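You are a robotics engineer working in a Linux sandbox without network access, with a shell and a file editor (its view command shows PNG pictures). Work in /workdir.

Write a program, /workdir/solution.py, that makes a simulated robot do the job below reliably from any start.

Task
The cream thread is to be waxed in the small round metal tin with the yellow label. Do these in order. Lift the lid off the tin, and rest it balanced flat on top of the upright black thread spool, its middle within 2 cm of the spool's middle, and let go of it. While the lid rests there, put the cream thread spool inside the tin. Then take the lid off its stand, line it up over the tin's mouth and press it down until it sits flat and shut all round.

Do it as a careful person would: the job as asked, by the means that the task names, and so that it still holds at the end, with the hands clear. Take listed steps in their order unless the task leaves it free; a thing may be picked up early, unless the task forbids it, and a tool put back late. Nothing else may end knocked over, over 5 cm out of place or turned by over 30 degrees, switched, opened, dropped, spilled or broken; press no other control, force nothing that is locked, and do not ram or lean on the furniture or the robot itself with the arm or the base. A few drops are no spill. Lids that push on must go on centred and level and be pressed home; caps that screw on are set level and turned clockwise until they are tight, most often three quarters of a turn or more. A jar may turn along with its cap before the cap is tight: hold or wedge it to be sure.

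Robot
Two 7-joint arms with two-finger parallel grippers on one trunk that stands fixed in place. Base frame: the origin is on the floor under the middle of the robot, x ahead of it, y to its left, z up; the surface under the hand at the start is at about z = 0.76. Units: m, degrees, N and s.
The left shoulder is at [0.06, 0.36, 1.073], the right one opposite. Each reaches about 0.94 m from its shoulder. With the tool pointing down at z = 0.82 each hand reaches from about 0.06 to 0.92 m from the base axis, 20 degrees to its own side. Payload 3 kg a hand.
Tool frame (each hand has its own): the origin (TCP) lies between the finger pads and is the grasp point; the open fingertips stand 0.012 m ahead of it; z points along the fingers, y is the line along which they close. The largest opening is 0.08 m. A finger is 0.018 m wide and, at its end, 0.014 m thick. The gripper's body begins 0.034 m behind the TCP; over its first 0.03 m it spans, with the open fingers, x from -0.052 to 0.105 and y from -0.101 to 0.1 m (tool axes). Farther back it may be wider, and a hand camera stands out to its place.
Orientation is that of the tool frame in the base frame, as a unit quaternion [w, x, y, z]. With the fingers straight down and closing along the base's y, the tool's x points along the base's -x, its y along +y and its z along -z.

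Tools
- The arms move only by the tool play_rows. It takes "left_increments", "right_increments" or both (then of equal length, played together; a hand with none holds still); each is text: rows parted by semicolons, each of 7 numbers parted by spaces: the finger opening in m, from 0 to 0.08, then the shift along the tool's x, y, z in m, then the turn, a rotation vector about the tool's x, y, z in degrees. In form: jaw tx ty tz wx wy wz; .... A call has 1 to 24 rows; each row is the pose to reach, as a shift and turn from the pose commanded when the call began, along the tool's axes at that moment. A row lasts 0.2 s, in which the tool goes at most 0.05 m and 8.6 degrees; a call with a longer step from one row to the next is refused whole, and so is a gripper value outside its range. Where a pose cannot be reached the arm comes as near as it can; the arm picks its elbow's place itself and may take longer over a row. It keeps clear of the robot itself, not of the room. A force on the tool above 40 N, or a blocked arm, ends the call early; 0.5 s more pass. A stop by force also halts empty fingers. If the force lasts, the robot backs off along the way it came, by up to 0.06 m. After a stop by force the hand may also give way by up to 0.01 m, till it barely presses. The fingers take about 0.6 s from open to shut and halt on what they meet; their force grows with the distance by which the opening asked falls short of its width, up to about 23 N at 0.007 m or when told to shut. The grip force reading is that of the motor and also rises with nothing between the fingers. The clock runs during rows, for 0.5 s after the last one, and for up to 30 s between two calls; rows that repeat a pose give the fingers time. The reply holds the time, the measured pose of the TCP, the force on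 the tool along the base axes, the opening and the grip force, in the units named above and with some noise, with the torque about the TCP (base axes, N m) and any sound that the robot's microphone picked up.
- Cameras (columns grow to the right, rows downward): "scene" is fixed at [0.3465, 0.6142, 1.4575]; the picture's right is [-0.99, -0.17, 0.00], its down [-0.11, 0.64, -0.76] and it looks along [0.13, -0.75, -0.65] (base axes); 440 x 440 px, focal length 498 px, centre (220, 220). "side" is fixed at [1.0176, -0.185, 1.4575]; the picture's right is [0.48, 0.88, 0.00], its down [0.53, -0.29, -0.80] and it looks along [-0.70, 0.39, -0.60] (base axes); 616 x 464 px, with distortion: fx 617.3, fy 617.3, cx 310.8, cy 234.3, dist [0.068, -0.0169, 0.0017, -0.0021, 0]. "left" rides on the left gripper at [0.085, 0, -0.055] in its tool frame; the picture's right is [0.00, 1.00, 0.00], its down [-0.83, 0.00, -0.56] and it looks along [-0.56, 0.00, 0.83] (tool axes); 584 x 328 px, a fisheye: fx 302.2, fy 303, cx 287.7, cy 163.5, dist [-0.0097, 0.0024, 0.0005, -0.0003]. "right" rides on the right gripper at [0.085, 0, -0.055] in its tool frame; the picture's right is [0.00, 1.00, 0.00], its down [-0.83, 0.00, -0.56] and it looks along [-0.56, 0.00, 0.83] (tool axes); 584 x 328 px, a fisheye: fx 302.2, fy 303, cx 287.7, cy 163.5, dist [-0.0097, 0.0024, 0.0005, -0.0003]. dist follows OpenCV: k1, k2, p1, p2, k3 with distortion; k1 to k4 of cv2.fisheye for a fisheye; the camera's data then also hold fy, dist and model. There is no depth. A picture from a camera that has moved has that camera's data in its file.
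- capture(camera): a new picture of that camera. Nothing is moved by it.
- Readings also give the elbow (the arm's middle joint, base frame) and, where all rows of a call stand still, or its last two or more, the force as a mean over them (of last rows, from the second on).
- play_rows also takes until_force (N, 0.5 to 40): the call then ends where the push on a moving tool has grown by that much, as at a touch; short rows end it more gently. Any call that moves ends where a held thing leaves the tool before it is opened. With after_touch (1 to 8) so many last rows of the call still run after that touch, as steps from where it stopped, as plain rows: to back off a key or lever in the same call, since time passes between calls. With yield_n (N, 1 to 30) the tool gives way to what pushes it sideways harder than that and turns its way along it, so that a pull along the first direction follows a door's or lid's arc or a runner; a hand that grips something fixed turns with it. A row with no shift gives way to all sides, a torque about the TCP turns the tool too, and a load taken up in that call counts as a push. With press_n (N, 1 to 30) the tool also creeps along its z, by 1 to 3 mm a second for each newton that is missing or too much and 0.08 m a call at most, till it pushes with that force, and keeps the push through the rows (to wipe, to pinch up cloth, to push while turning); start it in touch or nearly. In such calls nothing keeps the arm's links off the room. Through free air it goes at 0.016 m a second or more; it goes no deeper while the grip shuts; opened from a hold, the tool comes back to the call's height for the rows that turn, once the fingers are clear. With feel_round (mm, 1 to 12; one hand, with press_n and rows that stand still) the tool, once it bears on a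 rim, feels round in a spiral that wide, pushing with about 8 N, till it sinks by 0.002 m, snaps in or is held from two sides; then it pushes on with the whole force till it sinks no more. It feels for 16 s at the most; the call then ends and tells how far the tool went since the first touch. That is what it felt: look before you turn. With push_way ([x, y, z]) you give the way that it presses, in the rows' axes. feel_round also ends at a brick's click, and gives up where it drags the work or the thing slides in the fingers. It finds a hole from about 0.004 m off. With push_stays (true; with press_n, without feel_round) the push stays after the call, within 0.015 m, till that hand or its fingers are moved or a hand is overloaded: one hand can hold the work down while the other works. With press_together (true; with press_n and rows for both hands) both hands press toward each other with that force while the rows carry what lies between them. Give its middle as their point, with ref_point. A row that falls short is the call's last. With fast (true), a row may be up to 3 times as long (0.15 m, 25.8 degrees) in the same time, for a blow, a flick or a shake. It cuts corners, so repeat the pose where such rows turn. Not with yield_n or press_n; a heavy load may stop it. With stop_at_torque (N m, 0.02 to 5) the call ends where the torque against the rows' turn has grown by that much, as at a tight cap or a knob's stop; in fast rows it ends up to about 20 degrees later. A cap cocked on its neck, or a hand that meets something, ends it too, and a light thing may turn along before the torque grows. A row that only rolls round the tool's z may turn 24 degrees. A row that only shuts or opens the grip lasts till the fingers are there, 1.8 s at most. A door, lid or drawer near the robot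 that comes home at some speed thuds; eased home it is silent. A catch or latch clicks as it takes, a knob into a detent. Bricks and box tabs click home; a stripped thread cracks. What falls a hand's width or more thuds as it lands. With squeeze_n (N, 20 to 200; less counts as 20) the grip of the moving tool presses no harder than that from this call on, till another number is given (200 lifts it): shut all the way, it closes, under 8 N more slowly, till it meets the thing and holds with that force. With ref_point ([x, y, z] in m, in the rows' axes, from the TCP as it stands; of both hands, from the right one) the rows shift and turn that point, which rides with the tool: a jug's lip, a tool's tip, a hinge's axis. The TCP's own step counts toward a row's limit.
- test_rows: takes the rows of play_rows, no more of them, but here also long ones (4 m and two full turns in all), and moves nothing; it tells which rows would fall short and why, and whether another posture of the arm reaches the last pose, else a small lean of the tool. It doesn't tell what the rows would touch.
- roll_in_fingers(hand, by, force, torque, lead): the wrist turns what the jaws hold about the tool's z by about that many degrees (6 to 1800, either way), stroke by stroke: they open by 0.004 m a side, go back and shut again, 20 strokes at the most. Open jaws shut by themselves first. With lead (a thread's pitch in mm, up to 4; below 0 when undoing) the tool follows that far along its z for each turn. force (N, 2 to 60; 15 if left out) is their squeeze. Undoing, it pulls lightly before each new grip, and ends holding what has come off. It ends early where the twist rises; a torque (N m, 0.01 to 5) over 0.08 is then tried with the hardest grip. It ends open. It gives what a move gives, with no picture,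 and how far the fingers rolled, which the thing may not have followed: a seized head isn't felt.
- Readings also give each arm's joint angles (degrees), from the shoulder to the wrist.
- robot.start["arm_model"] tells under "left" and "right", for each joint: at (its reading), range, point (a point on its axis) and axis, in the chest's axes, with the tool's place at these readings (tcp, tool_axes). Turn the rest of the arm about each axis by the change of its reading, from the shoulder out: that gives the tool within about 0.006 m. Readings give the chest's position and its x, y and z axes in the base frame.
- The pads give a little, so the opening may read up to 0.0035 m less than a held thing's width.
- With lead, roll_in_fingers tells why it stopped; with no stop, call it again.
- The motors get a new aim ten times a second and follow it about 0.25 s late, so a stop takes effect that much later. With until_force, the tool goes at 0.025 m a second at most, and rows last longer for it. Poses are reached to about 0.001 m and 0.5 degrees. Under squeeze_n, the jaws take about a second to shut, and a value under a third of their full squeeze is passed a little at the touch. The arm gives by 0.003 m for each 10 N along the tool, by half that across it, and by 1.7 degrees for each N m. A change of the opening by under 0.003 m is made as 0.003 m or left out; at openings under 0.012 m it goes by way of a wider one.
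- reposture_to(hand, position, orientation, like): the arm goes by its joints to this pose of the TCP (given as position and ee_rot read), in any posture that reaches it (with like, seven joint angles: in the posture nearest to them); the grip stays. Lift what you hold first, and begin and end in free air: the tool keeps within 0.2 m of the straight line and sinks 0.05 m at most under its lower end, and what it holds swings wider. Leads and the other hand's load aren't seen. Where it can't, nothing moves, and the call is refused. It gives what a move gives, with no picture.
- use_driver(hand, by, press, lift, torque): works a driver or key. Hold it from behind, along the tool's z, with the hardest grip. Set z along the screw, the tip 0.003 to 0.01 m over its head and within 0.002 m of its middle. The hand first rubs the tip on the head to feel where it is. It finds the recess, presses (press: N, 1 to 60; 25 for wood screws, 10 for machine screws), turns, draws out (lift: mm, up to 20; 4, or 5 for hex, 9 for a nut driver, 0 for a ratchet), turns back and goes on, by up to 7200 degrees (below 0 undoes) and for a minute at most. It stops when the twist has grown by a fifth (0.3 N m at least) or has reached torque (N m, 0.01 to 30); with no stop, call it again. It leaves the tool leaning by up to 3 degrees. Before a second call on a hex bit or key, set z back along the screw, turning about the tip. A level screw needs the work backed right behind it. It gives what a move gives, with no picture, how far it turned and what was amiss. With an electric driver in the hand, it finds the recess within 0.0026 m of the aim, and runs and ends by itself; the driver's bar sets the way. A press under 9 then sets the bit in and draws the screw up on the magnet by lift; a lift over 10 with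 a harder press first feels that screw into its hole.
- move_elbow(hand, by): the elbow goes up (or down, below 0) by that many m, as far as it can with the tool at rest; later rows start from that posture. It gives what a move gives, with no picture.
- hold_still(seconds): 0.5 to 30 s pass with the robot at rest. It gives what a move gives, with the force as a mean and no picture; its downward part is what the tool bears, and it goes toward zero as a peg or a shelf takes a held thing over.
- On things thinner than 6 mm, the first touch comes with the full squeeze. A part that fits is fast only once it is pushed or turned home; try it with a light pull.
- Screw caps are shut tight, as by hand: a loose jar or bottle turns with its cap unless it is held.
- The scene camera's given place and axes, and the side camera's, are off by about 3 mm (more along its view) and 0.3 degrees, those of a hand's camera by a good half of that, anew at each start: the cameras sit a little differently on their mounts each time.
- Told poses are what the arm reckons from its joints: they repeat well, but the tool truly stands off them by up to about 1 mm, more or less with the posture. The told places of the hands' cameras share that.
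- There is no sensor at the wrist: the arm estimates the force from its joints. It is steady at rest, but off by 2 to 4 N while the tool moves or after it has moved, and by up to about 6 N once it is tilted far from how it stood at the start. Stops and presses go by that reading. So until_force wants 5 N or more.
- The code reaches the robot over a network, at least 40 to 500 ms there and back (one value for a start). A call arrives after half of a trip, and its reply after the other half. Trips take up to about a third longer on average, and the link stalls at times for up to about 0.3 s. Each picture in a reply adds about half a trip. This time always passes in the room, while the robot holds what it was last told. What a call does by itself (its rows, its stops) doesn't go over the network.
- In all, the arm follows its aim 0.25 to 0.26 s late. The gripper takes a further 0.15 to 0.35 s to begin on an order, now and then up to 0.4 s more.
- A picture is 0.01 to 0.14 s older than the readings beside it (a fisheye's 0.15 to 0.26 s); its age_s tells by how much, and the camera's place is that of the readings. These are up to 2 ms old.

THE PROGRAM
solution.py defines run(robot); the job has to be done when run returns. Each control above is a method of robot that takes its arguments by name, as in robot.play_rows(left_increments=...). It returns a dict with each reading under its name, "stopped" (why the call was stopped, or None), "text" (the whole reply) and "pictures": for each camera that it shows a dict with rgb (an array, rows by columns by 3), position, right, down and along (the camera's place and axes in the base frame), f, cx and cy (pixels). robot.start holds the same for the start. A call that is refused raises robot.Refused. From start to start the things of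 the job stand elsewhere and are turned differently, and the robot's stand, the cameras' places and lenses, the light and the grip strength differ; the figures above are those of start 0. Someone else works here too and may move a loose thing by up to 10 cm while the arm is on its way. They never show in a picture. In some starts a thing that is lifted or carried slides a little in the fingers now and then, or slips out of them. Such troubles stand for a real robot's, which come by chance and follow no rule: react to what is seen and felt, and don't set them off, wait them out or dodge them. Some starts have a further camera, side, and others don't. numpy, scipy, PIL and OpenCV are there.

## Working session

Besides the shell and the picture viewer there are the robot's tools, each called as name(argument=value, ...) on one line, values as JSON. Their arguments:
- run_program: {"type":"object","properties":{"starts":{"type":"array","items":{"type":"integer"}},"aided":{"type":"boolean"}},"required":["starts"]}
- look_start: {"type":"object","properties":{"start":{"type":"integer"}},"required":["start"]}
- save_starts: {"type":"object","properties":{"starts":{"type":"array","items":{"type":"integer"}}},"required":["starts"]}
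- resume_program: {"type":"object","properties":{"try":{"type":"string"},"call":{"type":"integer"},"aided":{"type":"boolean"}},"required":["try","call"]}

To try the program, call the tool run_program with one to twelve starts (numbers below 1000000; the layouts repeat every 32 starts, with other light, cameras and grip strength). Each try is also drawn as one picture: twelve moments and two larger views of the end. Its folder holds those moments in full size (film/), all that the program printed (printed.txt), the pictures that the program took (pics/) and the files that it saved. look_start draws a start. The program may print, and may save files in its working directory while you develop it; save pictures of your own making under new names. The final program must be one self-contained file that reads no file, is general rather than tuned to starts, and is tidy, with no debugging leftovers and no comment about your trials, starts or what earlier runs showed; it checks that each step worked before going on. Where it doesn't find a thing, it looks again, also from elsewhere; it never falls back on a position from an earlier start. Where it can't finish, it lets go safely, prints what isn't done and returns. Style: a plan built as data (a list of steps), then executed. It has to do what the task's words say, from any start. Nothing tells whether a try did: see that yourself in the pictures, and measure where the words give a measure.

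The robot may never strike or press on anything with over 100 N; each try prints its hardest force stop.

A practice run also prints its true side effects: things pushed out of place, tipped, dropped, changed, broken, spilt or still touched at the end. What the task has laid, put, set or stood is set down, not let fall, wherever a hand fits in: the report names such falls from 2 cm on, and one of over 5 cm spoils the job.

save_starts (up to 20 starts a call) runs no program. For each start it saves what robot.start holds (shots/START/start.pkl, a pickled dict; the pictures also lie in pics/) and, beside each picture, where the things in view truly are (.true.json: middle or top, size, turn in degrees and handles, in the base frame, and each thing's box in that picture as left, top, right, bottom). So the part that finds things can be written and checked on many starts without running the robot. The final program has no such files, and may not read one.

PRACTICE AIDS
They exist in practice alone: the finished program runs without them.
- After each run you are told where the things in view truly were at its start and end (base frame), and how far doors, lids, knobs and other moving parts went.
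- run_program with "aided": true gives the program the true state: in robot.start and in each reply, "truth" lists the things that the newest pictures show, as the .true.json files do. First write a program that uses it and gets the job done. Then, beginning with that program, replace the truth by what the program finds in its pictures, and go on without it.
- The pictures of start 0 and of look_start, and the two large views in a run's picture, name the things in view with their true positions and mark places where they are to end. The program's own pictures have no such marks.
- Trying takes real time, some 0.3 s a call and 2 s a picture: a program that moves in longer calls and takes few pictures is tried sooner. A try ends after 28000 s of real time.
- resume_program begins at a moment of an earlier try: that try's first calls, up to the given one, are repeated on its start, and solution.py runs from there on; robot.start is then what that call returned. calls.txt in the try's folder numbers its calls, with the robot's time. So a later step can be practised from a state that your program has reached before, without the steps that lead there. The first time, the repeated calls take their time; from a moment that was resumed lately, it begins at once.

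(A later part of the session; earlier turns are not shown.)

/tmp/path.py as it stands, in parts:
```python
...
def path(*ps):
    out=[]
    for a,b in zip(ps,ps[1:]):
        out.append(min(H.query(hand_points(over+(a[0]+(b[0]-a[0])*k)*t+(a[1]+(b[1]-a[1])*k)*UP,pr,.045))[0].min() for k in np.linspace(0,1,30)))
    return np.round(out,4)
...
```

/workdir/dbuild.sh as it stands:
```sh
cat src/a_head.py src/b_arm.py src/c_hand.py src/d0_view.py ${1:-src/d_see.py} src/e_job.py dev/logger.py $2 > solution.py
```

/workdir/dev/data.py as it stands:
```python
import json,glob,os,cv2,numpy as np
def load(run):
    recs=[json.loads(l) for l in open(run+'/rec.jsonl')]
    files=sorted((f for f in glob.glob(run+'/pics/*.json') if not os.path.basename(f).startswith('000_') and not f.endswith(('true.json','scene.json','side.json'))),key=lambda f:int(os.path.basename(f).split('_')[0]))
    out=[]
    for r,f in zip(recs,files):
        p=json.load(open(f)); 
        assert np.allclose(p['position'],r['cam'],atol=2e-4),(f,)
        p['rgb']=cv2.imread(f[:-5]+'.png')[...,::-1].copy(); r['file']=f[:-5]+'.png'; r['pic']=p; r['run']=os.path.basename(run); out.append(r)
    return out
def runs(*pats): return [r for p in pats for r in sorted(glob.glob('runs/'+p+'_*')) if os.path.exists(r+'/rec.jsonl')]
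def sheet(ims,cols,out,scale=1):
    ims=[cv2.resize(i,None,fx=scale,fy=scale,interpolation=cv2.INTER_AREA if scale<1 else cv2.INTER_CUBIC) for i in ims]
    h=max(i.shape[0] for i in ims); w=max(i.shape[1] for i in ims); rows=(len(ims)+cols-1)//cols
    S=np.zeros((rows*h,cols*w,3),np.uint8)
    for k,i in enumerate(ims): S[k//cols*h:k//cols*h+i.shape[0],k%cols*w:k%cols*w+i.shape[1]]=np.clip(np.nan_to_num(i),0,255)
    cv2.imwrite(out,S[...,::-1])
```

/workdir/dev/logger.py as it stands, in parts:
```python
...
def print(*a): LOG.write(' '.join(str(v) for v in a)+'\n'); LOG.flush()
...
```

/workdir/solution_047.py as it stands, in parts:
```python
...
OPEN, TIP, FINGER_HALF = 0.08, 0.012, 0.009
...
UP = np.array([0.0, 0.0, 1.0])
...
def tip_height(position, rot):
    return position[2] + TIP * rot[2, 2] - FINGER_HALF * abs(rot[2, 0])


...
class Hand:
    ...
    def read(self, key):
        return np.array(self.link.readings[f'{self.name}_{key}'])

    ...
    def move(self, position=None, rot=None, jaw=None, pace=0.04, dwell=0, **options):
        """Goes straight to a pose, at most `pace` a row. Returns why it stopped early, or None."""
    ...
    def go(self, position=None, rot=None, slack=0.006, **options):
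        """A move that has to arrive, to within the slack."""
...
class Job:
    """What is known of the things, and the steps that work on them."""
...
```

resume_program(try="047_start162", call=158)

```text
start 162: the program ran to its end; ended at 303 s after 56 calls; force stops 0; side effects: wax tin/cap was dropped, not set down; picture: runs/048_start162/film.png
truly, at the start (base frame, m): small wax polish tin middle [0.277, -0.112, 0.795], turned -89.0 degrees; lid middle [0.277, -0.112, 0.833], turned -89.0 degrees; thread spool middle [0.451, 0.163, 0.781], turned 136.0 degrees; thread spool middle [0.382, -0.312, 0.781], turned 102.0 degrees; vice jaw middle [0.57, -0.418, 0.815], slid to 0.0 (shut 0.0, open 0.012); white soaking dish middle [0.545, -0.13, 0.78], turned -90.0 degrees; thread spool middle [0.34, 0.25, 0.781], turned -90.0 degrees; waste quill stub middle [0.512, -0.278, 0.766], turned -105.0 degrees; tin scrap dish middle [0.53, -0.27, 0.772], turned -90.0 degrees; waste quill stub middle [0.536, -0.278, 0.766], turned -81.0 degrees; waste quill stub middle [0.524, -0.262, 0.766], turned -93.0 degrees; long feather tray middle [0.63, 0.015, 0.77], turned -90.0 degrees; barred tail feather middle [0.634, 0.013, 0.77], turned 0.0 degrees; waste quill stub middle [0.548, -0.262, 0.766], turned -69.0 degrees; white goose feather middle [0.63, 0.054, 0.77], turned -1.0 degrees; vice screw middle [0.57, -0.497, 0.812], turned to 0.0 degrees (shut 0.0, open 1440.0)
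truly, at the end (base frame, m): small wax polish tin middle [0.277, -0.11, 0.795], turned -88.0 degrees; lid middle [0.328, -0.018, 0.762], turned -78.0 degrees; thread spool middle [0.451, 0.163, 0.781], turned 137.0 degrees; thread spool middle [0.277, -0.11, 0.785], turned 102.0 degrees; feather barb middle [0.52, 0.115, 0.76], turned -60.0 degrees; white soaking dish middle [0.545, -0.13, 0.78], turned -90.0 degrees; thread spool middle [0.34, 0.25, 0.781], turned -90.0 degrees; long feather tray middle [0.63, 0.015, 0.77], turned -90.0 degrees; barred tail feather middle [0.634, 0.013, 0.77], turned 0.0 degrees; waste quill stub middle [0.524, -0.262, 0.766], turned -93.0 degrees; vice screw middle [0.57, -0.497, 0.812], turned to 0.0 degrees (shut 0.0, open 1440.0); waste quill stub middle [0.512, -0.278, 0.766], turned -105.0 degrees; black-tipped feather middle [0.638, -0.026, 0.769], turned 1.0 degrees; white goose feather middle [0.63, 0.054, 0.77], turned -1.0 degrees; tin scrap dish middle [0.53, -0.27, 0.772], turned -90.0 degrees; waste quill stub middle [0.548, -0.262, 0.766], turned -69.0 degrees
truly, parts that move: vice jaw slides from 0 (shut) to 12 (open) mm: 0 at the start, 0 to 0 on the way, 0 at the end; vice screw turns from 0 (shut) to 1440 (open) degrees: 0 at the start, 0 to 0 on the way, 0 at the end; sanding disc turns from 0 (shut) to 360 (open) degrees: 0 at the start, 0 to 0 on the way, 0 at the end
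222.1 [0.2998 0.0598 0.9999] [1. 0. 0.] 0.0 None
227.5 [0.4602 0.0603 1.    ] [-1.  1. -0.] 0.0 None
231.9 [0.6193 0.0601 1.    ] [-2.  1. -0.] 0.0 None
238.1 [0.346  0.0293 0.9505] [ 1. -0.  1.] 0.0799 None
241.2 [0.3827 0.029  0.8618] [-1. -0.  0.] 0.0799 None
243.7 [0.3599 0.0291 0.8615] [ 1.  2. -0.] 0.0799 None
247.5 [0.3591 0.0286 0.7847] [-0.  1. -0.] 0.0799 None
249.8 [0.3595 0.0281 0.7725] [-0.  0.  1.] 0.0799 stopped in row 8 (left hand): the force on the tool changed by as much as was asked; the commanded pose now li
250.9 [0.3595 0.0283 0.7724] [-0.  2.  1.] 0.0799 stopped in row 3 (left hand): the force on the tool changed by as much as was asked; the commanded pose now li
251.7 [0.3592 0.0288 0.7769] [ 0.  1. -1.] 0.0799 None
252.5 [0.3594 0.0286 0.7731] [1. 1. 0.] 0.0799 None
254.7 [0.3594 0.0286 0.7732] [1. 1. 0.] 0.0688 None
255.9 [0.3585 0.0283 0.8614] [-2.  2. -0.] 0.0688 None
257.0 [ 0.3142 -0.0341  0.8711] [-0.  1.  0.] 0.0612 stopped in row 2 (left hand): the held thing left the tool; the commanded pose is now the measured one
SETBACK the lid has slipped out of the fingers
261.4 [ 0.3139 -0.0341  0.8711] [1. 1. 0.] 0.0223 None
262.4 [ 0.3145 -0.0347  0.9503] [ 0. -0. -0.] 0.0223 None
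268.3 [ 0.3141 -0.0345  1.    ] [ 1.  0. -1.] 0.0 None
273.2 [ 0.1943 -0.034   1.    ] [1. 1. 0.] 0.0 None
279.6 [ 0.3256 -0.005   0.9508] [-1.  1. -1.] 0.0799 None
282.8 [ 0.3265 -0.0382  0.8623] [ 1.  1. -1.] 0.0799 None
285.3 [ 0.3275 -0.0147  0.8622] [-1.  0. -0.] 0.0799 None
289.1 [ 0.328  -0.0146  0.7844] [-1.  0.  0.] 0.0799 None
291.4 [ 0.3283 -0.0152  0.7724] [-0. -0. -0.] 0.0799 stopped in row 8 (left hand): the force on the tool changed by as much as was asked; the commanded pose now li
292.6 [ 0.3282 -0.0151  0.7723] [0. 1. 0.] 0.0799 stopped in row 3 (left hand): the force on the tool changed by as much as was asked; the commanded pose now li
293.4 [ 0.3272 -0.0143  0.7764] [ 1. -0. -1.] 0.0799 None
294.2 [ 0.3274 -0.0144  0.7728] [ 1.  0. -1.] 0.0799 None
296.6 [ 0.3274 -0.0145  0.7728] [ 1.  0. -1.] 0.0688 None
298.1 [ 0.3276 -0.0155  0.8622] [-0. -0. -0.] 0.0648 stopped in row 3 (left hand): the held thing left the tool; the commanded pose is now the measured one
SETBACK the left hand was stopped: stopped in row 3 (left hand): the held thing left the tool; the commanded pose is now the measured one
302.5 [ 0.3278 -0.0151  0.8621] [-0.  0. -1.] 0.0248 None
```

```bash
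cd /workdir && grep -B3 -A1 "passed its limit" runs/0[34]*/trace.txt | cut -c1-300 | head -30; sh dbuild.sh; cut -c1-230 runs/047_start162/calls.txt | sed -n 250,280p | tr '\n' ';'
```

```text
250 349.7 s reposture_to;251 351.1 s play_rows;252 352.2 s hold_still;253 352.3 s capture;254 353.6 s play_rows;255 354.7 s hold_still;256 354.8 s capture;257 355.9 s play_rows;258 358.1 s play_rows;259 359.7 s play_rows;260 360.9 s play_rows;261 361.7 s play_rows;262 363.4 s play_rows;263 364.5 s play_rows;264 365.3 s play_rows;265 366.1 s play_rows;266 367.8 s play_rows;267 369.0 s play_rows;268 369.8 s play_rows;269 370.6 s play_rows;270 372.1 s play_rows;271 373.5 s play_rows;272 374.3 s play_rows;273 375.5 s play_rows;274 376.5 s play_rows;275 379.9 s reposture_to;
```

run_program(starts=[162,170], aided=true)

```text
start 162: the program ran to its end; ended at 257 s after 193 calls; force stops 0; side effects: none; picture: runs/049_start162/film.png
truly, at the start (base frame, m): small wax polish tin middle [0.277, -0.112, 0.795], turned -89.0 degrees; lid middle [0.277, -0.112, 0.833], turned -89.0 degrees; thread spool middle [0.451, 0.163, 0.781], turned 136.0 degrees; thread spool middle [0.382, -0.312, 0.781], turned 102.0 degrees; vice jaw middle [0.57, -0.418, 0.815], slid to 0.0 (shut 0.0, open 0.012); white soaking dish middle [0.545, -0.13, 0.78], turned -90.0 degrees; thread spool middle [0.34, 0.25, 0.781], turned -90.0 degrees; waste quill stub middle [0.512, -0.278, 0.766], turned -105.0 degrees; tin scrap dish middle [0.53, -0.27, 0.772], turned -90.0 degrees; waste quill stub middle [0.536, -0.278, 0.766], turned -81.0 degrees; waste quill stub middle [0.524, -0.262, 0.766], turned -93.0 degrees; long feather tray middle [0.63, 0.015, 0.77], turned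 -90.0 degrees; barred tail feather middle [0.634, 0.013, 0.77], turned 0.0 degrees; waste quill stub middle [0.548, -0.262, 0.766], turned -69.0 degrees; white goose feather middle [0.63, 0.054, 0.77], turned -1.0 degrees; vice screw middle [0.57, -0.497, 0.812], turned to 0.0 degrees (shut 0.0, open 1440.0)
truly, at the end (base frame, m): small wax polish tin middle [0.278, -0.112, 0.795], turned -89.0 degrees; lid middle [0.278, -0.112, 0.833], turned -79.0 degrees; thread spool middle [0.451, 0.163, 0.781], turned 137.0 degrees; thread spool middle [0.276, -0.111, 0.785], turned 102.0 degrees; vice screw middle [0.57, -0.497, 0.812], turned to 0.0 degrees (shut 0.0, open 1440.0); vice jaw middle [0.57, -0.418, 0.815], slid to 0.0 (shut 0.0, open 0.012); pencil middle [0.575, 0.625, 0.764], turned 3.0 degrees; dark grey feather middle [0.532, 0.34, 0.763], turned 65.0 degrees; plywood gluing jig middle [0.545, 0.735, 0.765], turned -90.0 degrees; thick quill rail middle [0.581, 0.385, 0.762], turned -112.0 degrees; thread spool middle [0.34, 0.25, 0.781], turned -90.0 degrees; waste quill stub middle [0.512, -0.278, 0.766], turned -105.0 degrees; small spotted feather middle [0.61, 0.375, 0.763], turned 6.0 degrees; waste quill stub middle [0.536, -0.278, 0.766], turned -81.0 degrees; tin scrap dish middle [0.53, -0.27, 0.772], turned -90.0 degrees; curved long quill middle [0.65, 0.391, 0.762], turned -4.0 degrees
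truly, parts that move: vice jaw slides from 0 (shut) to 12 (open) mm: 0 at the start, 0 to 0 on the way, 0 at the end; vice screw turns from 0 (shut) to 1440 (open) degrees: 0 at the start, 0 to 0 on the way, 0 at the end; sanding disc turns from 0 (shut) to 360 (open) degrees: 0 at the start, 0 to 0 on the way, 0 at the end

start 170: the program ran to its end; ended at 272 s after 211 calls; force stops 0; side effects: none; picture: runs/049_start170/film.png
truly, at the start (base frame, m): small wax polish tin middle [0.309, -0.057, 0.795], turned -169.0 degrees; lid middle [0.309, -0.057, 0.833], turned -169.0 degrees; thread spool middle [0.357, 0.161, 0.781], turned 100.0 degrees; thread spool middle [0.397, -0.01, 0.781], turned 45.0 degrees; barred wing feather middle [0.619, 0.236, 0.764], turned -21.0 degrees; tan downy feather middle [0.645, 0.262, 0.764], turned -12.0 degrees; speckled pheasant feather middle [0.641, 0.247, 0.763], turned -11.0 degrees; grey goose feather middle [0.677, 0.261, 0.762], turned 39.0 degrees; straight long quill middle [0.63, 0.352, 0.763], turned 2.0 degrees; short quill rail middle [0.657, 0.33, 0.762], turned -92.0 degrees; grey down feather middle [0.697, 0.273, 0.764], turned -51.0 degrees; small mottled feather middle [0.69, 0.252, 0.76], turned 26.0 degrees; vice jaw middle [0.57, -0.418, 0.815], slid to 0.0 (shut 0.0, open 0.012); dark grey feather middle [0.532, 0.34, 0.763], turned 65.0 degrees; small spotted feather middle [0.61, 0.375, 0.763], turned 6.0 degrees; small pointed feather middle [0.708, 0.229, 0.761], turned -127.0 degrees
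truly, at the end (base frame, m): small wax polish tin middle [0.309, -0.057, 0.795], turned -169.0 degrees; lid middle [0.309, -0.057, 0.833], turned 111.0 degrees; thread spool middle [0.357, 0.161, 0.781], turned 100.0 degrees; thread spool middle [0.308, -0.057, 0.785], turned 45.0 degrees; vice screw middle [0.57, -0.497, 0.812], turned to 0.0 degrees (shut 0.0, open 1440.0); vice jaw middle [0.57, -0.418, 0.815], slid to 0.0 (shut 0.0, open 0.012); pencil middle [0.575, 0.625, 0.764], turned 3.0 degrees; dark grey feather middle [0.532, 0.34, 0.763], turned 65.0 degrees; plywood gluing jig middle [0.545, 0.735, 0.765], turned -90.0 degrees; thick quill rail middle [0.581, 0.385, 0.762], turned -112.0 degrees; thread spool middle [0.34, 0.25, 0.781], turned -90.0 degrees; pointed clear quill tube middle [0.64, 0.418, 0.762], turned -92.0 degrees; small spotted feather middle [0.61, 0.375, 0.763], turned 6.0 degrees; waste quill stub middle [0.536, -0.278, 0.766], turned -81.0 degrees; tin scrap dish middle [0.53, -0.27, 0.772], turned -90.0 degrees; curved long quill middle [0.65, 0.391, 0.762], turned -4.0 degrees
truly, parts that move: vice jaw slides from 0 (shut) to 12 (open) mm: 0 at the start, 0 to 0 on the way, 0 at the end; vice screw turns from 0 (shut) to 1440 (open) degrees: 0 at the start, 0 to 0 on the way, 0 at the end
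```

```bash
cd /workdir && grep -B3 -A1 "passed its limit" runs/0[34]*/log.txt | cut -c1-260 | head -24; cat > solution.py <<'E'
def run(robot):
    print(robot.start['text'][:400])
E
cut -c1-60 runs/047_start162/calls.txt | sed -n 1,150p | awk '{printf "%s:%s:%s ", $1,$2,substr($4,1,2)}'
```

```text
runs/030_start10/log.txt-    look_for (('lid', 'tin'), [])
runs/030_start10/log.txt-    sight l lid [ 0.309  -0.057   0.8367] err [ 0. -1.]
runs/030_start10/log.txt-    sight l lid [ 0.3087 -0.0568  0.8367] err [-0.3 -0.8]
runs/030_start10/log.txt:    STOP press_lid stopped in row 3 (left hand): the force on the tool passed its limit at 40 N (the readings are from after the stop); the commanded pose is now the measured one
runs/030_start10/log.txt-    press [(0.848, 1.5)] ['pop', 'snap']
--
runs/030_start12/log.txt-    look_for (('lid', 'tin'), [])
runs/030_start12/log.txt-    sight r lid [0.2904 0.0055 0.8367] err [-1.6 -0.5]
runs/030_start12/log.txt-    sight r lid [0.2898 0.0053 0.8367] err [-2.2 -0.7]
runs/030_start12/log.txt:    STOP press_lid stopped in row 3 (right hand): the force on the tool passed its limit at 40 N (the readings are from after the stop); the commanded pose is now the measured one
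runs/030_start12/log.txt-    press [(0.847, 1.7)] ['pop']
runs/030_start12/log.txt:    STOP press_lid stopped in row 3 (right hand): the force on the tool passed its limit at 40 N (the readings are from after the stop); the commanded pose is now the measured one
runs/030_start12/log.txt-    press [(0.8468, 1.0)] ['pop']
--
runs/031_start10/log.txt-    reach ('left', [((0, 0), 10)], 't=661')
runs/031_start10/log.txt-    sight l lid [ 0.3078 -0.0582  0.8367] err [-1.2 -1.2]
runs/031_start10/log.txt-    sight l lid [ 0.3078 -0.0581  0.8367] err [-1.2 -1.1]
runs/031_start10/log.txt:    STOP move stopped in row 3 (left hand): the force on the tool passed its limit at 40 N (the readings are from after the stop); the commanded pose is now the measured one
runs/031_start10/log.txt-press the lid shut: the lid did not snap shut
1:1.7:re 2:4.2:re 3:5.6:pl 4:6.7:ho 5:6.8:ca 6:9.8:re 7:10.6:pl 8:11.7:ho 9:11.8:ca 10:13.8:re 11:14.6:pl 12:15.7:ho 13:15.8:ca 14:21.1:re 15:22.6:pl 16:23.7:ho 17:23.8:ca 18:25.1:pl 19:26.2:ho 20:26.4:ca 21:27.6:pl 22:29.6:pl 23:32.2:pl 24:33.4:pl 25:34.6:pl 26:37.8:pl 27:38.8:re 28:39.6:pl 29:40.7:ho 30:40.8:ca 31:42.3:pl 32:43.4:ho 33:43.5:ca 34:45.5:pl 35:46.6:ho 36:46.7:ca 37:48.0:pl 38:49.1:ho 39:49.2:ca 40:52.1:pl 41:53.2:ho 42:53.3:ca 43:54.6:pl 44:55.8:ho 45:55.9:ca 46:57.9:pl 47:58.7:pl 48:59.8:ho 49:59.9:ca 50:63.3:pl 51:67.3:re 52:68.9:pl 53:70.0:ho 54:70.1:ca 55:71.7:pl 56:72.8:ho 57:72.9:ca 58:75.9:pl 59:77.0:ho 60:77.1:ca 61:79.8:pl 62:81.4:pl 63:84.7:re 64:86.2:pl 65:87.1:pl 66:88.2:pl 67:89.0:pl 68:90.9:pl 69:91.9:pl 70:92.7:pl 71:94.5:pl 72:95.3:pl 73:96.1:pl 74:96.9:pl 75:97.8:pl 76:100.1:pl 77:102.1:pl 78:102.9:pl 79:104.7:pl 80:105.5:pl 81:107.0:pl 82:108.0:pl 83:111.4:re 84:113.0:pl 85:114.2:pl 86:115.6:pl 87:119.6:re 88:125.5:re 89:126.3:pl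 90:127.4:ho 91:127.5:ca 92:128.8:pl 93:129.9:ho 94:130.0:ca 95:131.3:pl 96:133.7:pl 97:134.5:pl 98:135.3:pl 99:137.5:pl 100:138.3:pl 101:139.6:pl 102:140.7:ho 103:140.8:ca 104:143.6:pl 105:144.7:ho 106:144.8:ca 107:146.2:pl 108:148.6:pl 109:150.2:pl 110:151.4:pl 111:152.2:pl 112:154.0:pl 113:155.0:pl 114:156.0:pl 115:157.1:ho 116:157.2:ca 117:160.6:pl 118:163.6:re 119:165.0:pl 120:166.1:ho 121:166.2:ca 122:167.8:pl 123:168.9:ho 124:168.9:ca 125:170.1:pl 126:173.1:pl 127:175.9:pl 128:177.1:pl 129:178.9:pl 130:180.0:ho 131:180.1:ca 132:181.2:pl 133:183.8:pl 134:185.9:pl 135:187.3:pl 136:190.1:pl 137:191.1:pl 138:192.5:pl 139:194.6:re 140:196.0:pl 141:197.1:ho 142:197.2:ca 143:198.9:pl 144:200.0:ho 145:200.1:ca 146:201.4:pl 147:203.8:pl 148:204.6:pl 149:205.4:pl 150:206.2:pl 
```

resume_program(try="047_start162", call=275)

```text
start 162: the program ran to its end; ended at 387 s after 0 calls; force stops 2, the hardest at 40 N; side effects: wax tin/cap was dropped, not set down; picture: runs/050_start162/film.png
truly, at the start (base frame, m): small wax polish tin middle [0.277, -0.112, 0.795], turned -89.0 degrees; lid middle [0.277, -0.112, 0.833], turned -89.0 degrees; thread spool middle [0.451, 0.163, 0.781], turned 136.0 degrees; thread spool middle [0.382, -0.312, 0.781], turned 102.0 degrees; vice jaw middle [0.57, -0.418, 0.815], slid to 0.0 (shut 0.0, open 0.012); white soaking dish middle [0.545, -0.13, 0.78], turned -90.0 degrees; thread spool middle [0.34, 0.25, 0.781], turned -90.0 degrees; waste quill stub middle [0.512, -0.278, 0.766], turned -105.0 degrees; tin scrap dish middle [0.53, -0.27, 0.772], turned -90.0 degrees; waste quill stub middle [0.536, -0.278, 0.766], turned -81.0 degrees; waste quill stub middle [0.524, -0.262, 0.766], turned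 -93.0 degrees; long feather tray middle [0.63, 0.015, 0.77], turned -90.0 degrees; barred tail feather middle [0.634, 0.013, 0.77], turned 0.0 degrees; waste quill stub middle [0.548, -0.262, 0.766], turned -69.0 degrees; white goose feather middle [0.63, 0.054, 0.77], turned -1.0 degrees; vice screw middle [0.57, -0.497, 0.812], turned to 0.0 degrees (shut 0.0, open 1440.0)
truly, at the end (base frame, m): small wax polish tin middle [0.278, -0.111, 0.795], turned -88.0 degrees; lid middle [0.314, -0.037, 0.762], turned -79.0 degrees; thread spool middle [0.451, 0.163, 0.781], turned 137.0 degrees; vice screw middle [0.57, -0.497, 0.812], turned to 0.0 degrees (shut 0.0, open 1440.0); vice jaw middle [0.57, -0.418, 0.815], slid to 0.0 (shut 0.0, open 0.012); pencil middle [0.575, 0.625, 0.764], turned 3.0 degrees; dark grey feather middle [0.532, 0.34, 0.763], turned 65.0 degrees; thick quill rail middle [0.581, 0.385, 0.762], turned -112.0 degrees; plywood gluing jig middle [0.545, 0.735, 0.765], turned -90.0 degrees; thread spool middle [0.34, 0.25, 0.781], turned -90.0 degrees; pointed clear quill tube middle [0.64, 0.418, 0.762], turned -92.0 degrees; waste quill stub middle [0.512, -0.278, 0.766], turned -105.0 degrees; small spotted feather middle [0.61, 0.375, 0.763], turned 6.0 degrees; waste quill stub middle [0.536, -0.278, 0.766], turned -81.0 degrees; tin scrap dish middle [0.53, -0.27, 0.772], turned -90.0 degrees; curved long quill middle [0.65, 0.391, 0.762], turned -4.0 degrees
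truly, parts that move: vice jaw slides from 0 (shut) to 12 (open) mm: 0 at the start, 0 to 0 on the way, 0 at the end; vice screw turns from 0 (shut) to 1440 (open) degrees: 0 at the start, 0 to 0 on the way, 0 at the end
clock: 386.6
left_position: [0.3798, 0.5396, 1.0798]
left_ee_rot: [0.001, 0.002, 1.0, 0.001]
left_force: [0.9, -0.6, -1.4]
left_moment: [0.16, -0.04, -0.06]
left_finger_gap: 0.0
left_grasp_force: 0.0
left_joint angles: [-29.4, -32.9, 0.1, 149.3, 0.0, 63.5, -29.5]
left_elbow: [-0.029, 0.31, 1.383]
right_position: [0.3801, -0.5399, 1.0804]
right_ee_rot: [-0.002, 0.001, 1.0, 0.001]
right_force: [2.1,
```

```bash
cd /workdir && python - <<'E'
import cv2,numpy as np,glob,sys
sys.path.insert(0,'dev')
from data import sheet
ims=[]
for n in (199,214,222,225,236,248,253,256):
    f=glob.glob('runs/047_start162/pics/%03d_*.png'%n)
    if f:
        im=cv2.imread(f[0])[...,::-1].copy(); cv2.putText(im,str(n),(5,20),0,0.7,(0,255,0)); ims.append(im)
print(len(ims)); sheet(ims,3,'m.png',0.85)
E
```

```text
1
```

View /workdir/m.png

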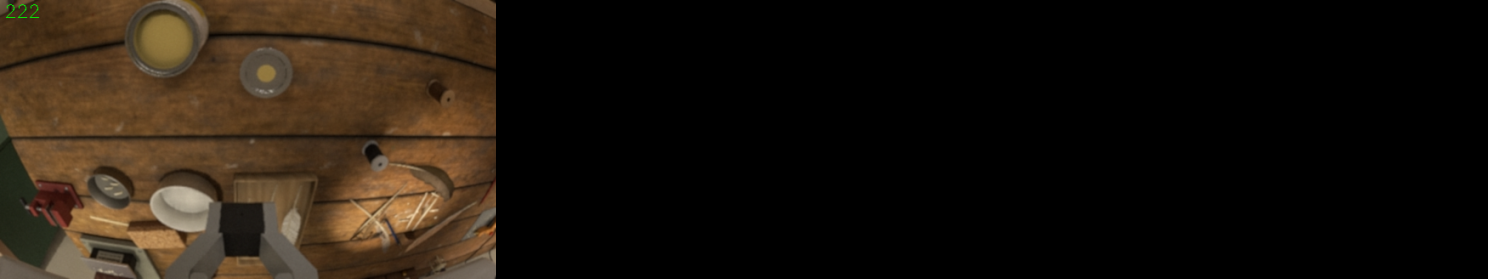

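resume_program(try="047_start162", call=225)

```text
start 162: the program ran to its end; ended at 316 s after 0 calls; force stops 2, the hardest at 40 N; side effects: wax tin/cap was dropped, not set down; picture: runs/051_start162/film.png
truly, at the start (base frame, m): small wax polish tin middle [0.277, -0.112, 0.795], turned -89.0 degrees; lid middle [0.277, -0.112, 0.833], turned -89.0 degrees; thread spool middle [0.451, 0.163, 0.781], turned 136.0 degrees; thread spool middle [0.382, -0.312, 0.781], turned 102.0 degrees; vice jaw middle [0.57, -0.418, 0.815], slid to 0.0 (shut 0.0, open 0.012); white soaking dish middle [0.545, -0.13, 0.78], turned -90.0 degrees; thread spool middle [0.34, 0.25, 0.781], turned -90.0 degrees; waste quill stub middle [0.512, -0.278, 0.766], turned -105.0 degrees; tin scrap dish middle [0.53, -0.27, 0.772], turned -90.0 degrees; waste quill stub middle [0.536, -0.278, 0.766], turned -81.0 degrees; waste quill stub middle [0.524, -0.262, 0.766], turned -93.0 degrees; long feather tray middle [0.63, 0.015, 0.77], turned -90.0 degrees; barred tail feather middle [0.634, 0.013, 0.77], turned 0.0 degrees; waste quill stub middle [0.548, -0.262, 0.766], turned -69.0 degrees; white goose feather middle [0.63, 0.054, 0.77], turned -1.0 degrees; vice screw middle [0.57, -0.497, 0.812], turned to 0.0 degrees (shut 0.0, open 1440.0)
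truly, at the end (base frame, m): small wax polish tin middle [0.277, -0.11, 0.795], turned -88.0 degrees; lid middle [0.334, 0.012, 0.762], turned 179.0 degrees; thread spool middle [0.451, 0.163, 0.781], turned 137.0 degrees; white soaking dish middle [0.545, -0.13, 0.78], turned -90.0 degrees; feather barb middle [0.52, 0.115, 0.76], turned -60.0 degrees; thread spool middle [0.34, 0.25, 0.781], turned -90.0 degrees; long feather tray middle [0.63, 0.015, 0.77], turned -90.0 degrees; waste quill stub middle [0.524, -0.262, 0.766], turned -93.0 degrees; barred tail feather middle [0.634, 0.013, 0.77], turned 0.0 degrees; waste quill stub middle [0.512, -0.278, 0.766], turned -105.0 degrees; tin scrap dish middle [0.53, -0.27, 0.772], turned -90.0 degrees; black-tipped feather middle [0.638, -0.026, 0.769], turned 1.0 degrees; waste quill stub middle [0.548, -0.262, 0.766], turned -69.0 degrees; white goose feather middle [0.63, 0.054, 0.77], turned -1.0 degrees; waste quill stub middle [0.536, -0.278, 0.766], turned -81.0 degrees; vice screw middle [0.57, -0.497, 0.812], turned to 0.0 degrees (shut 0.0, open 1440.0)
truly, parts that move: vice jaw slides from 0 (shut) to 12 (open) mm: 0 at the start, 0 to 0 on the way, 0 at the end; vice screw turns from 0 (shut) to 1440 (open) degrees: 0 at the start, 0 to 0 on the way, 0 at the end
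taken
```

```bash
cd /workdir && cat > solution.py <<'E'
def run(robot):
    print(robot.start['stopped'], robot.start.get('left_force'), robot.start.get('left_position'), robot.start.get('left_finger_gap'))
E
ls runs/047_start162/pics | grep png | tail -22 | tr '\n' ' '
```

```text
141_left.png 147_left.png 150_left.png 158_left.png 171_left.png 174_left.png 193_left.png 197_left.png 202_left.png 205_left.png 222_left.png 226_left.png 231_left.png 234_left.png 251_left.png 255_left.png 259_left.png 262_left.png 274_left.png 287_left.png 292_left.png 295_left.png 
```

resume_program(try="047_start162", call=181)

```text
start 162: the program ran to its end; ended at 251 s after 0 calls; force stops 2, the hardest at 40 N; side effects: wax tin/cap is still touched; picture: runs/052_start162/film.png
truly, at the start (base frame, m): small wax polish tin middle [0.277, -0.112, 0.795], turned -89.0 degrees; lid middle [0.277, -0.112, 0.833], turned -89.0 degrees; thread spool middle [0.451, 0.163, 0.781], turned 136.0 degrees; thread spool middle [0.382, -0.312, 0.781], turned 102.0 degrees; vice jaw middle [0.57, -0.418, 0.815], slid to 0.0 (shut 0.0, open 0.012); white soaking dish middle [0.545, -0.13, 0.78], turned -90.0 degrees; thread spool middle [0.34, 0.25, 0.781], turned -90.0 degrees; waste quill stub middle [0.512, -0.278, 0.766], turned -105.0 degrees; tin scrap dish middle [0.53, -0.27, 0.772], turned -90.0 degrees; waste quill stub middle [0.536, -0.278, 0.766], turned -81.0 degrees; waste quill stub middle [0.524, -0.262, 0.766], turned -93.0 degrees; long feather tray middle [0.63, 0.015, 0.77], turned -90.0 degrees; barred tail feather middle [0.634, 0.013, 0.77], turned 0.0 degrees; waste quill stub middle [0.548, -0.262, 0.766], turned -69.0 degrees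; white goose feather middle [0.63, 0.054, 0.77], turned -1.0 degrees; vice screw middle [0.57, -0.497, 0.812], turned to 0.0 degrees (shut 0.0, open 1440.0)
truly, at the end (base frame, m): small wax polish tin middle [0.277, -0.11, 0.795], turned -88.0 degrees; lid middle [0.361, 0.029, 0.85], turned -78.0 degrees; thread spool middle [0.451, 0.163, 0.781], turned 137.0 degrees; thread spool middle [0.34, 0.25, 0.781], turned -90.0 degrees; white soaking dish middle [0.545, -0.13, 0.78], turned -90.0 degrees; long feather tray middle [0.63, 0.015, 0.77], turned -90.0 degrees; barred tail feather middle [0.634, 0.013, 0.77], turned 0.0 degrees; white goose feather middle [0.63, 0.054, 0.77], turned -1.0 degrees; black-tipped feather middle [0.638, -0.026, 0.769], turned 1.0 degrees; vice screw middle [0.57, -0.497, 0.812], turned to 0.0 degrees (shut 0.0, open 1440.0); barred wing feather middle [0.619, 0.236, 0.764], turned -21.0 degrees; waste quill stub middle [0.524, -0.262, 0.766], turned -93.0 degrees; vice jaw middle [0.57, -0.418, 0.815], slid to 0.0 (shut 0.0, open 0.012); art brush middle [0.67, -0.08, 0.765], turned -2.0 degrees; waste quill stub middle [0.512, -0.278, 0.766], turned -105.0 degrees; tin scrap dish middle [0.53, -0.27, 0.772], turned -90.0 degrees
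truly, parts that move: vice jaw slides from 0 (shut) to 12 (open) mm: 0 at the start, 0 to 0 on the way, 0 at the end; vice screw turns from 0 (shut) to 1440 (open) degrees: 0 at the start, 0 to 0 on the way, 0 at the end
None [1.2, -0.1, 0.6] [0.3617, 0.029, 0.8612] 0.0688
```

resume_program(try="047_start162", call=176)

```text
start 162: the program ran to its end; ended at 245 s after 0 calls; force stops 1, the hardest at 40 N; side effects: none; picture: runs/053_start162/film.png
truly, at the start (base frame, m): small wax polish tin middle [0.277, -0.112, 0.795], turned -89.0 degrees; lid middle [0.277, -0.112, 0.833], turned -89.0 degrees; thread spool middle [0.451, 0.163, 0.781], turned 136.0 degrees; thread spool middle [0.382, -0.312, 0.781], turned 102.0 degrees; vice jaw middle [0.57, -0.418, 0.815], slid to 0.0 (shut 0.0, open 0.012); white soaking dish middle [0.545, -0.13, 0.78], turned -90.0 degrees; thread spool middle [0.34, 0.25, 0.781], turned -90.0 degrees; waste quill stub middle [0.512, -0.278, 0.766], turned -105.0 degrees; tin scrap dish middle [0.53, -0.27, 0.772], turned -90.0 degrees; waste quill stub middle [0.536, -0.278, 0.766], turned -81.0 degrees; waste quill stub middle [0.524, -0.262, 0.766], turned -93.0 degrees; long feather tray middle [0.63, 0.015, 0.77], turned -90.0 degrees; barred tail feather middle [0.634, 0.013, 0.77], turned 0.0 degrees; waste quill stub middle [0.548, -0.262, 0.766], turned -69.0 degrees; white goose feather middle [0.63, 0.054, 0.77], turned -1.0 degrees; vice screw middle [0.57, -0.497, 0.812], turned to 0.0 degrees (shut 0.0, open 1440.0)
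truly, at the end (base frame, m): small wax polish tin middle [0.277, -0.11, 0.795], turned -88.0 degrees; lid middle [0.361, 0.028, 0.762], turned -78.0 degrees; thread spool middle [0.451, 0.163, 0.781], turned 137.0 degrees; thread spool middle [0.34, 0.25, 0.781], turned -90.0 degrees; white soaking dish middle [0.545, -0.13, 0.78], turned -90.0 degrees; long feather tray middle [0.63, 0.015, 0.77], turned -90.0 degrees; barred tail feather middle [0.634, 0.013, 0.77], turned 0.0 degrees; white goose feather middle [0.63, 0.054, 0.77], turned -1.0 degrees; black-tipped feather middle [0.638, -0.026, 0.769], turned 1.0 degrees; vice screw middle [0.57, -0.497, 0.812], turned to 0.0 degrees (shut 0.0, open 1440.0); waste quill stub middle [0.524, -0.262, 0.766], turned -93.0 degrees; barred wing feather middle [0.619, 0.236, 0.764], turned -21.0 degrees; art brush middle [0.67, -0.08, 0.765], turned -2.0 degrees; waste quill stub middle [0.512, -0.278, 0.766], turned -105.0 degrees; tin scrap dish middle [0.53, -0.27, 0.772], turned -90.0 degrees; waste quill stub middle [0.548, -0.262, 0.766], turned -69.0 degrees
truly, parts that move: vice jaw slides from 0 (shut) to 12 (open) mm: 0 at the start, 0 to 0 on the way, 0 at the end; vice screw turns from 0 (shut) to 1440 (open) degrees: 0 at the start, 0 to 0 on the way, 0 at the end
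stopped in row 8 (left hand): the force on the tool passed its limit at 40 N (the readings are from after the stop); the commanded pose is now the measured one [-0.7, -1.0, 0.1] [0.3611, 0.0279, 0.7726] 0.0799
```

```bash
cd /workdir && python - <<'E'
s=open('solution_047.py').read()
s+='''

def run(robot):
    job = Job(robot); hand = job.hands[0]; hand.jaw = OPEN
    home = hand.position.copy()
    for pace in (0.002, 0.001, 0.0007):
        out = []
        for k in range(8):
            hand.go(home - (0.004 + 0.00027 * k) * UP)
            floor = hand.position - 0.011 * UP
            for _ in range(2):
                s = hand.move(floor, pace=pace, until_force=5)
                out.append(('L' if s and 'limit' in s else 'c' if s else '-') + '%.1f' % (1000 * (tip_height(hand.position, hand.rot) - .76)))
        print(pace, ' '.join(out))
    hand.go(home)
'''
open('solution.py','w').write(s)
E
```

```text
(no output)
```

resume_program(try="047_start162", call=175)

```text
start 162: the program ran to its end; ended at 354 s after 73 calls; force stops 1, the hardest at 40 N; side effects: none; picture: runs/054_start162/film.png
truly, at the start (base frame, m): small wax polish tin middle [0.277, -0.112, 0.795], turned -89.0 degrees; lid middle [0.277, -0.112, 0.833], turned -89.0 degrees; thread spool middle [0.451, 0.163, 0.781], turned 136.0 degrees; thread spool middle [0.382, -0.312, 0.781], turned 102.0 degrees; vice jaw middle [0.57, -0.418, 0.815], slid to 0.0 (shut 0.0, open 0.012); white soaking dish middle [0.545, -0.13, 0.78], turned -90.0 degrees; thread spool middle [0.34, 0.25, 0.781], turned -90.0 degrees; waste quill stub middle [0.512, -0.278, 0.766], turned -105.0 degrees; tin scrap dish middle [0.53, -0.27, 0.772], turned -90.0 degrees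; waste quill stub middle [0.536, -0.278, 0.766], turned -81.0 degrees; waste quill stub middle [0.524, -0.262, 0.766], turned -93.0 degrees; long feather tray middle [0.63, 0.015, 0.77], turned -90.0 degrees; barred tail feather middle [0.634, 0.013, 0.77], turned 0.0 degrees; waste quill stub middle [0.548, -0.262, 0.766], turned -69.0 degrees; white goose feather middle [0.63, 0.054, 0.77], turned -1.0 degrees; vice screw middle [0.57, -0.497, 0.812], turned to 0.0 degrees (shut 0.0, open 1440.0)
truly, at the end (base frame, m): small wax polish tin middle [0.277, -0.11, 0.795], turned -88.0 degrees; lid middle [0.361, 0.028, 0.762], turned -78.0 degrees; thread spool middle [0.451, 0.163, 0.781], turned 137.0 degrees; thread spool middle [0.34, 0.25, 0.781], turned -90.0 degrees; white soaking dish middle [0.545, -0.13, 0.78], turned -90.0 degrees; long feather tray middle [0.63, 0.015, 0.77], turned -90.0 degrees; barred tail feather middle [0.634, 0.013, 0.77], turned 0.0 degrees; white goose feather middle [0.63, 0.054, 0.77], turned -1.0 degrees; black-tipped feather middle [0.638, -0.026, 0.769], turned 1.0 degrees; vice screw middle [0.57, -0.497, 0.812], turned to 0.0 degrees (shut 0.0, open 1440.0); barred wing feather middle [0.619, 0.236, 0.764], turned -21.0 degrees; waste quill stub middle [0.524, -0.262, 0.766], turned -93.0 degrees; art brush middle [0.67, -0.08, 0.765], turned -2.0 degrees; waste quill stub middle [0.512, -0.278, 0.766], turned -105.0 degrees; tin scrap dish middle [0.53, -0.27, 0.772], turned -90.0 degrees; waste quill stub middle [0.548, -0.262, 0.766], turned -69.0 degrees
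truly, parts that move: vice jaw slides from 0 (shut) to 12 (open) mm: 0 at the start, 0 to 0 on the way, 0 at the end; vice screw turns from 0 (shut) to 1440 (open) degrees: 0 at the start, 0 to 0 on the way, 0 at the end
0.002 c0.3 c0.3 c0.3 c0.4 c0.3 c0.4 c0.4 c0.3 c0.7 c0.5 c0.3 c0.6 c0.4 c0.3 c0.4 c0.4
0.001 c0.2 c0.2 c0.2 c0.3 c0.3 c0.2 c0.4 c0.3 L0.3 c0.2 c0.5 c0.5 c0.1 c0.1 c0.3 c0.4
0.0007 c0.2 c0.2 c0.4 c0.5 c0.6 c0.6 c0.3 c0.4 c0.4 c0.4 c0.1 c0.4 c0.2 c0.3 c0.2 c0.2
```

```bash
cd /workdir && cp solution_047.py solution.py; md5sum solution.py runs/047_start162/solution.py
```

```text
04c073a5d215ecd55a7fad7e419f5bd9  solution.py
04c073a5d215ecd55a7fad7e419f5bd9  runs/047_start162/solution.py
```

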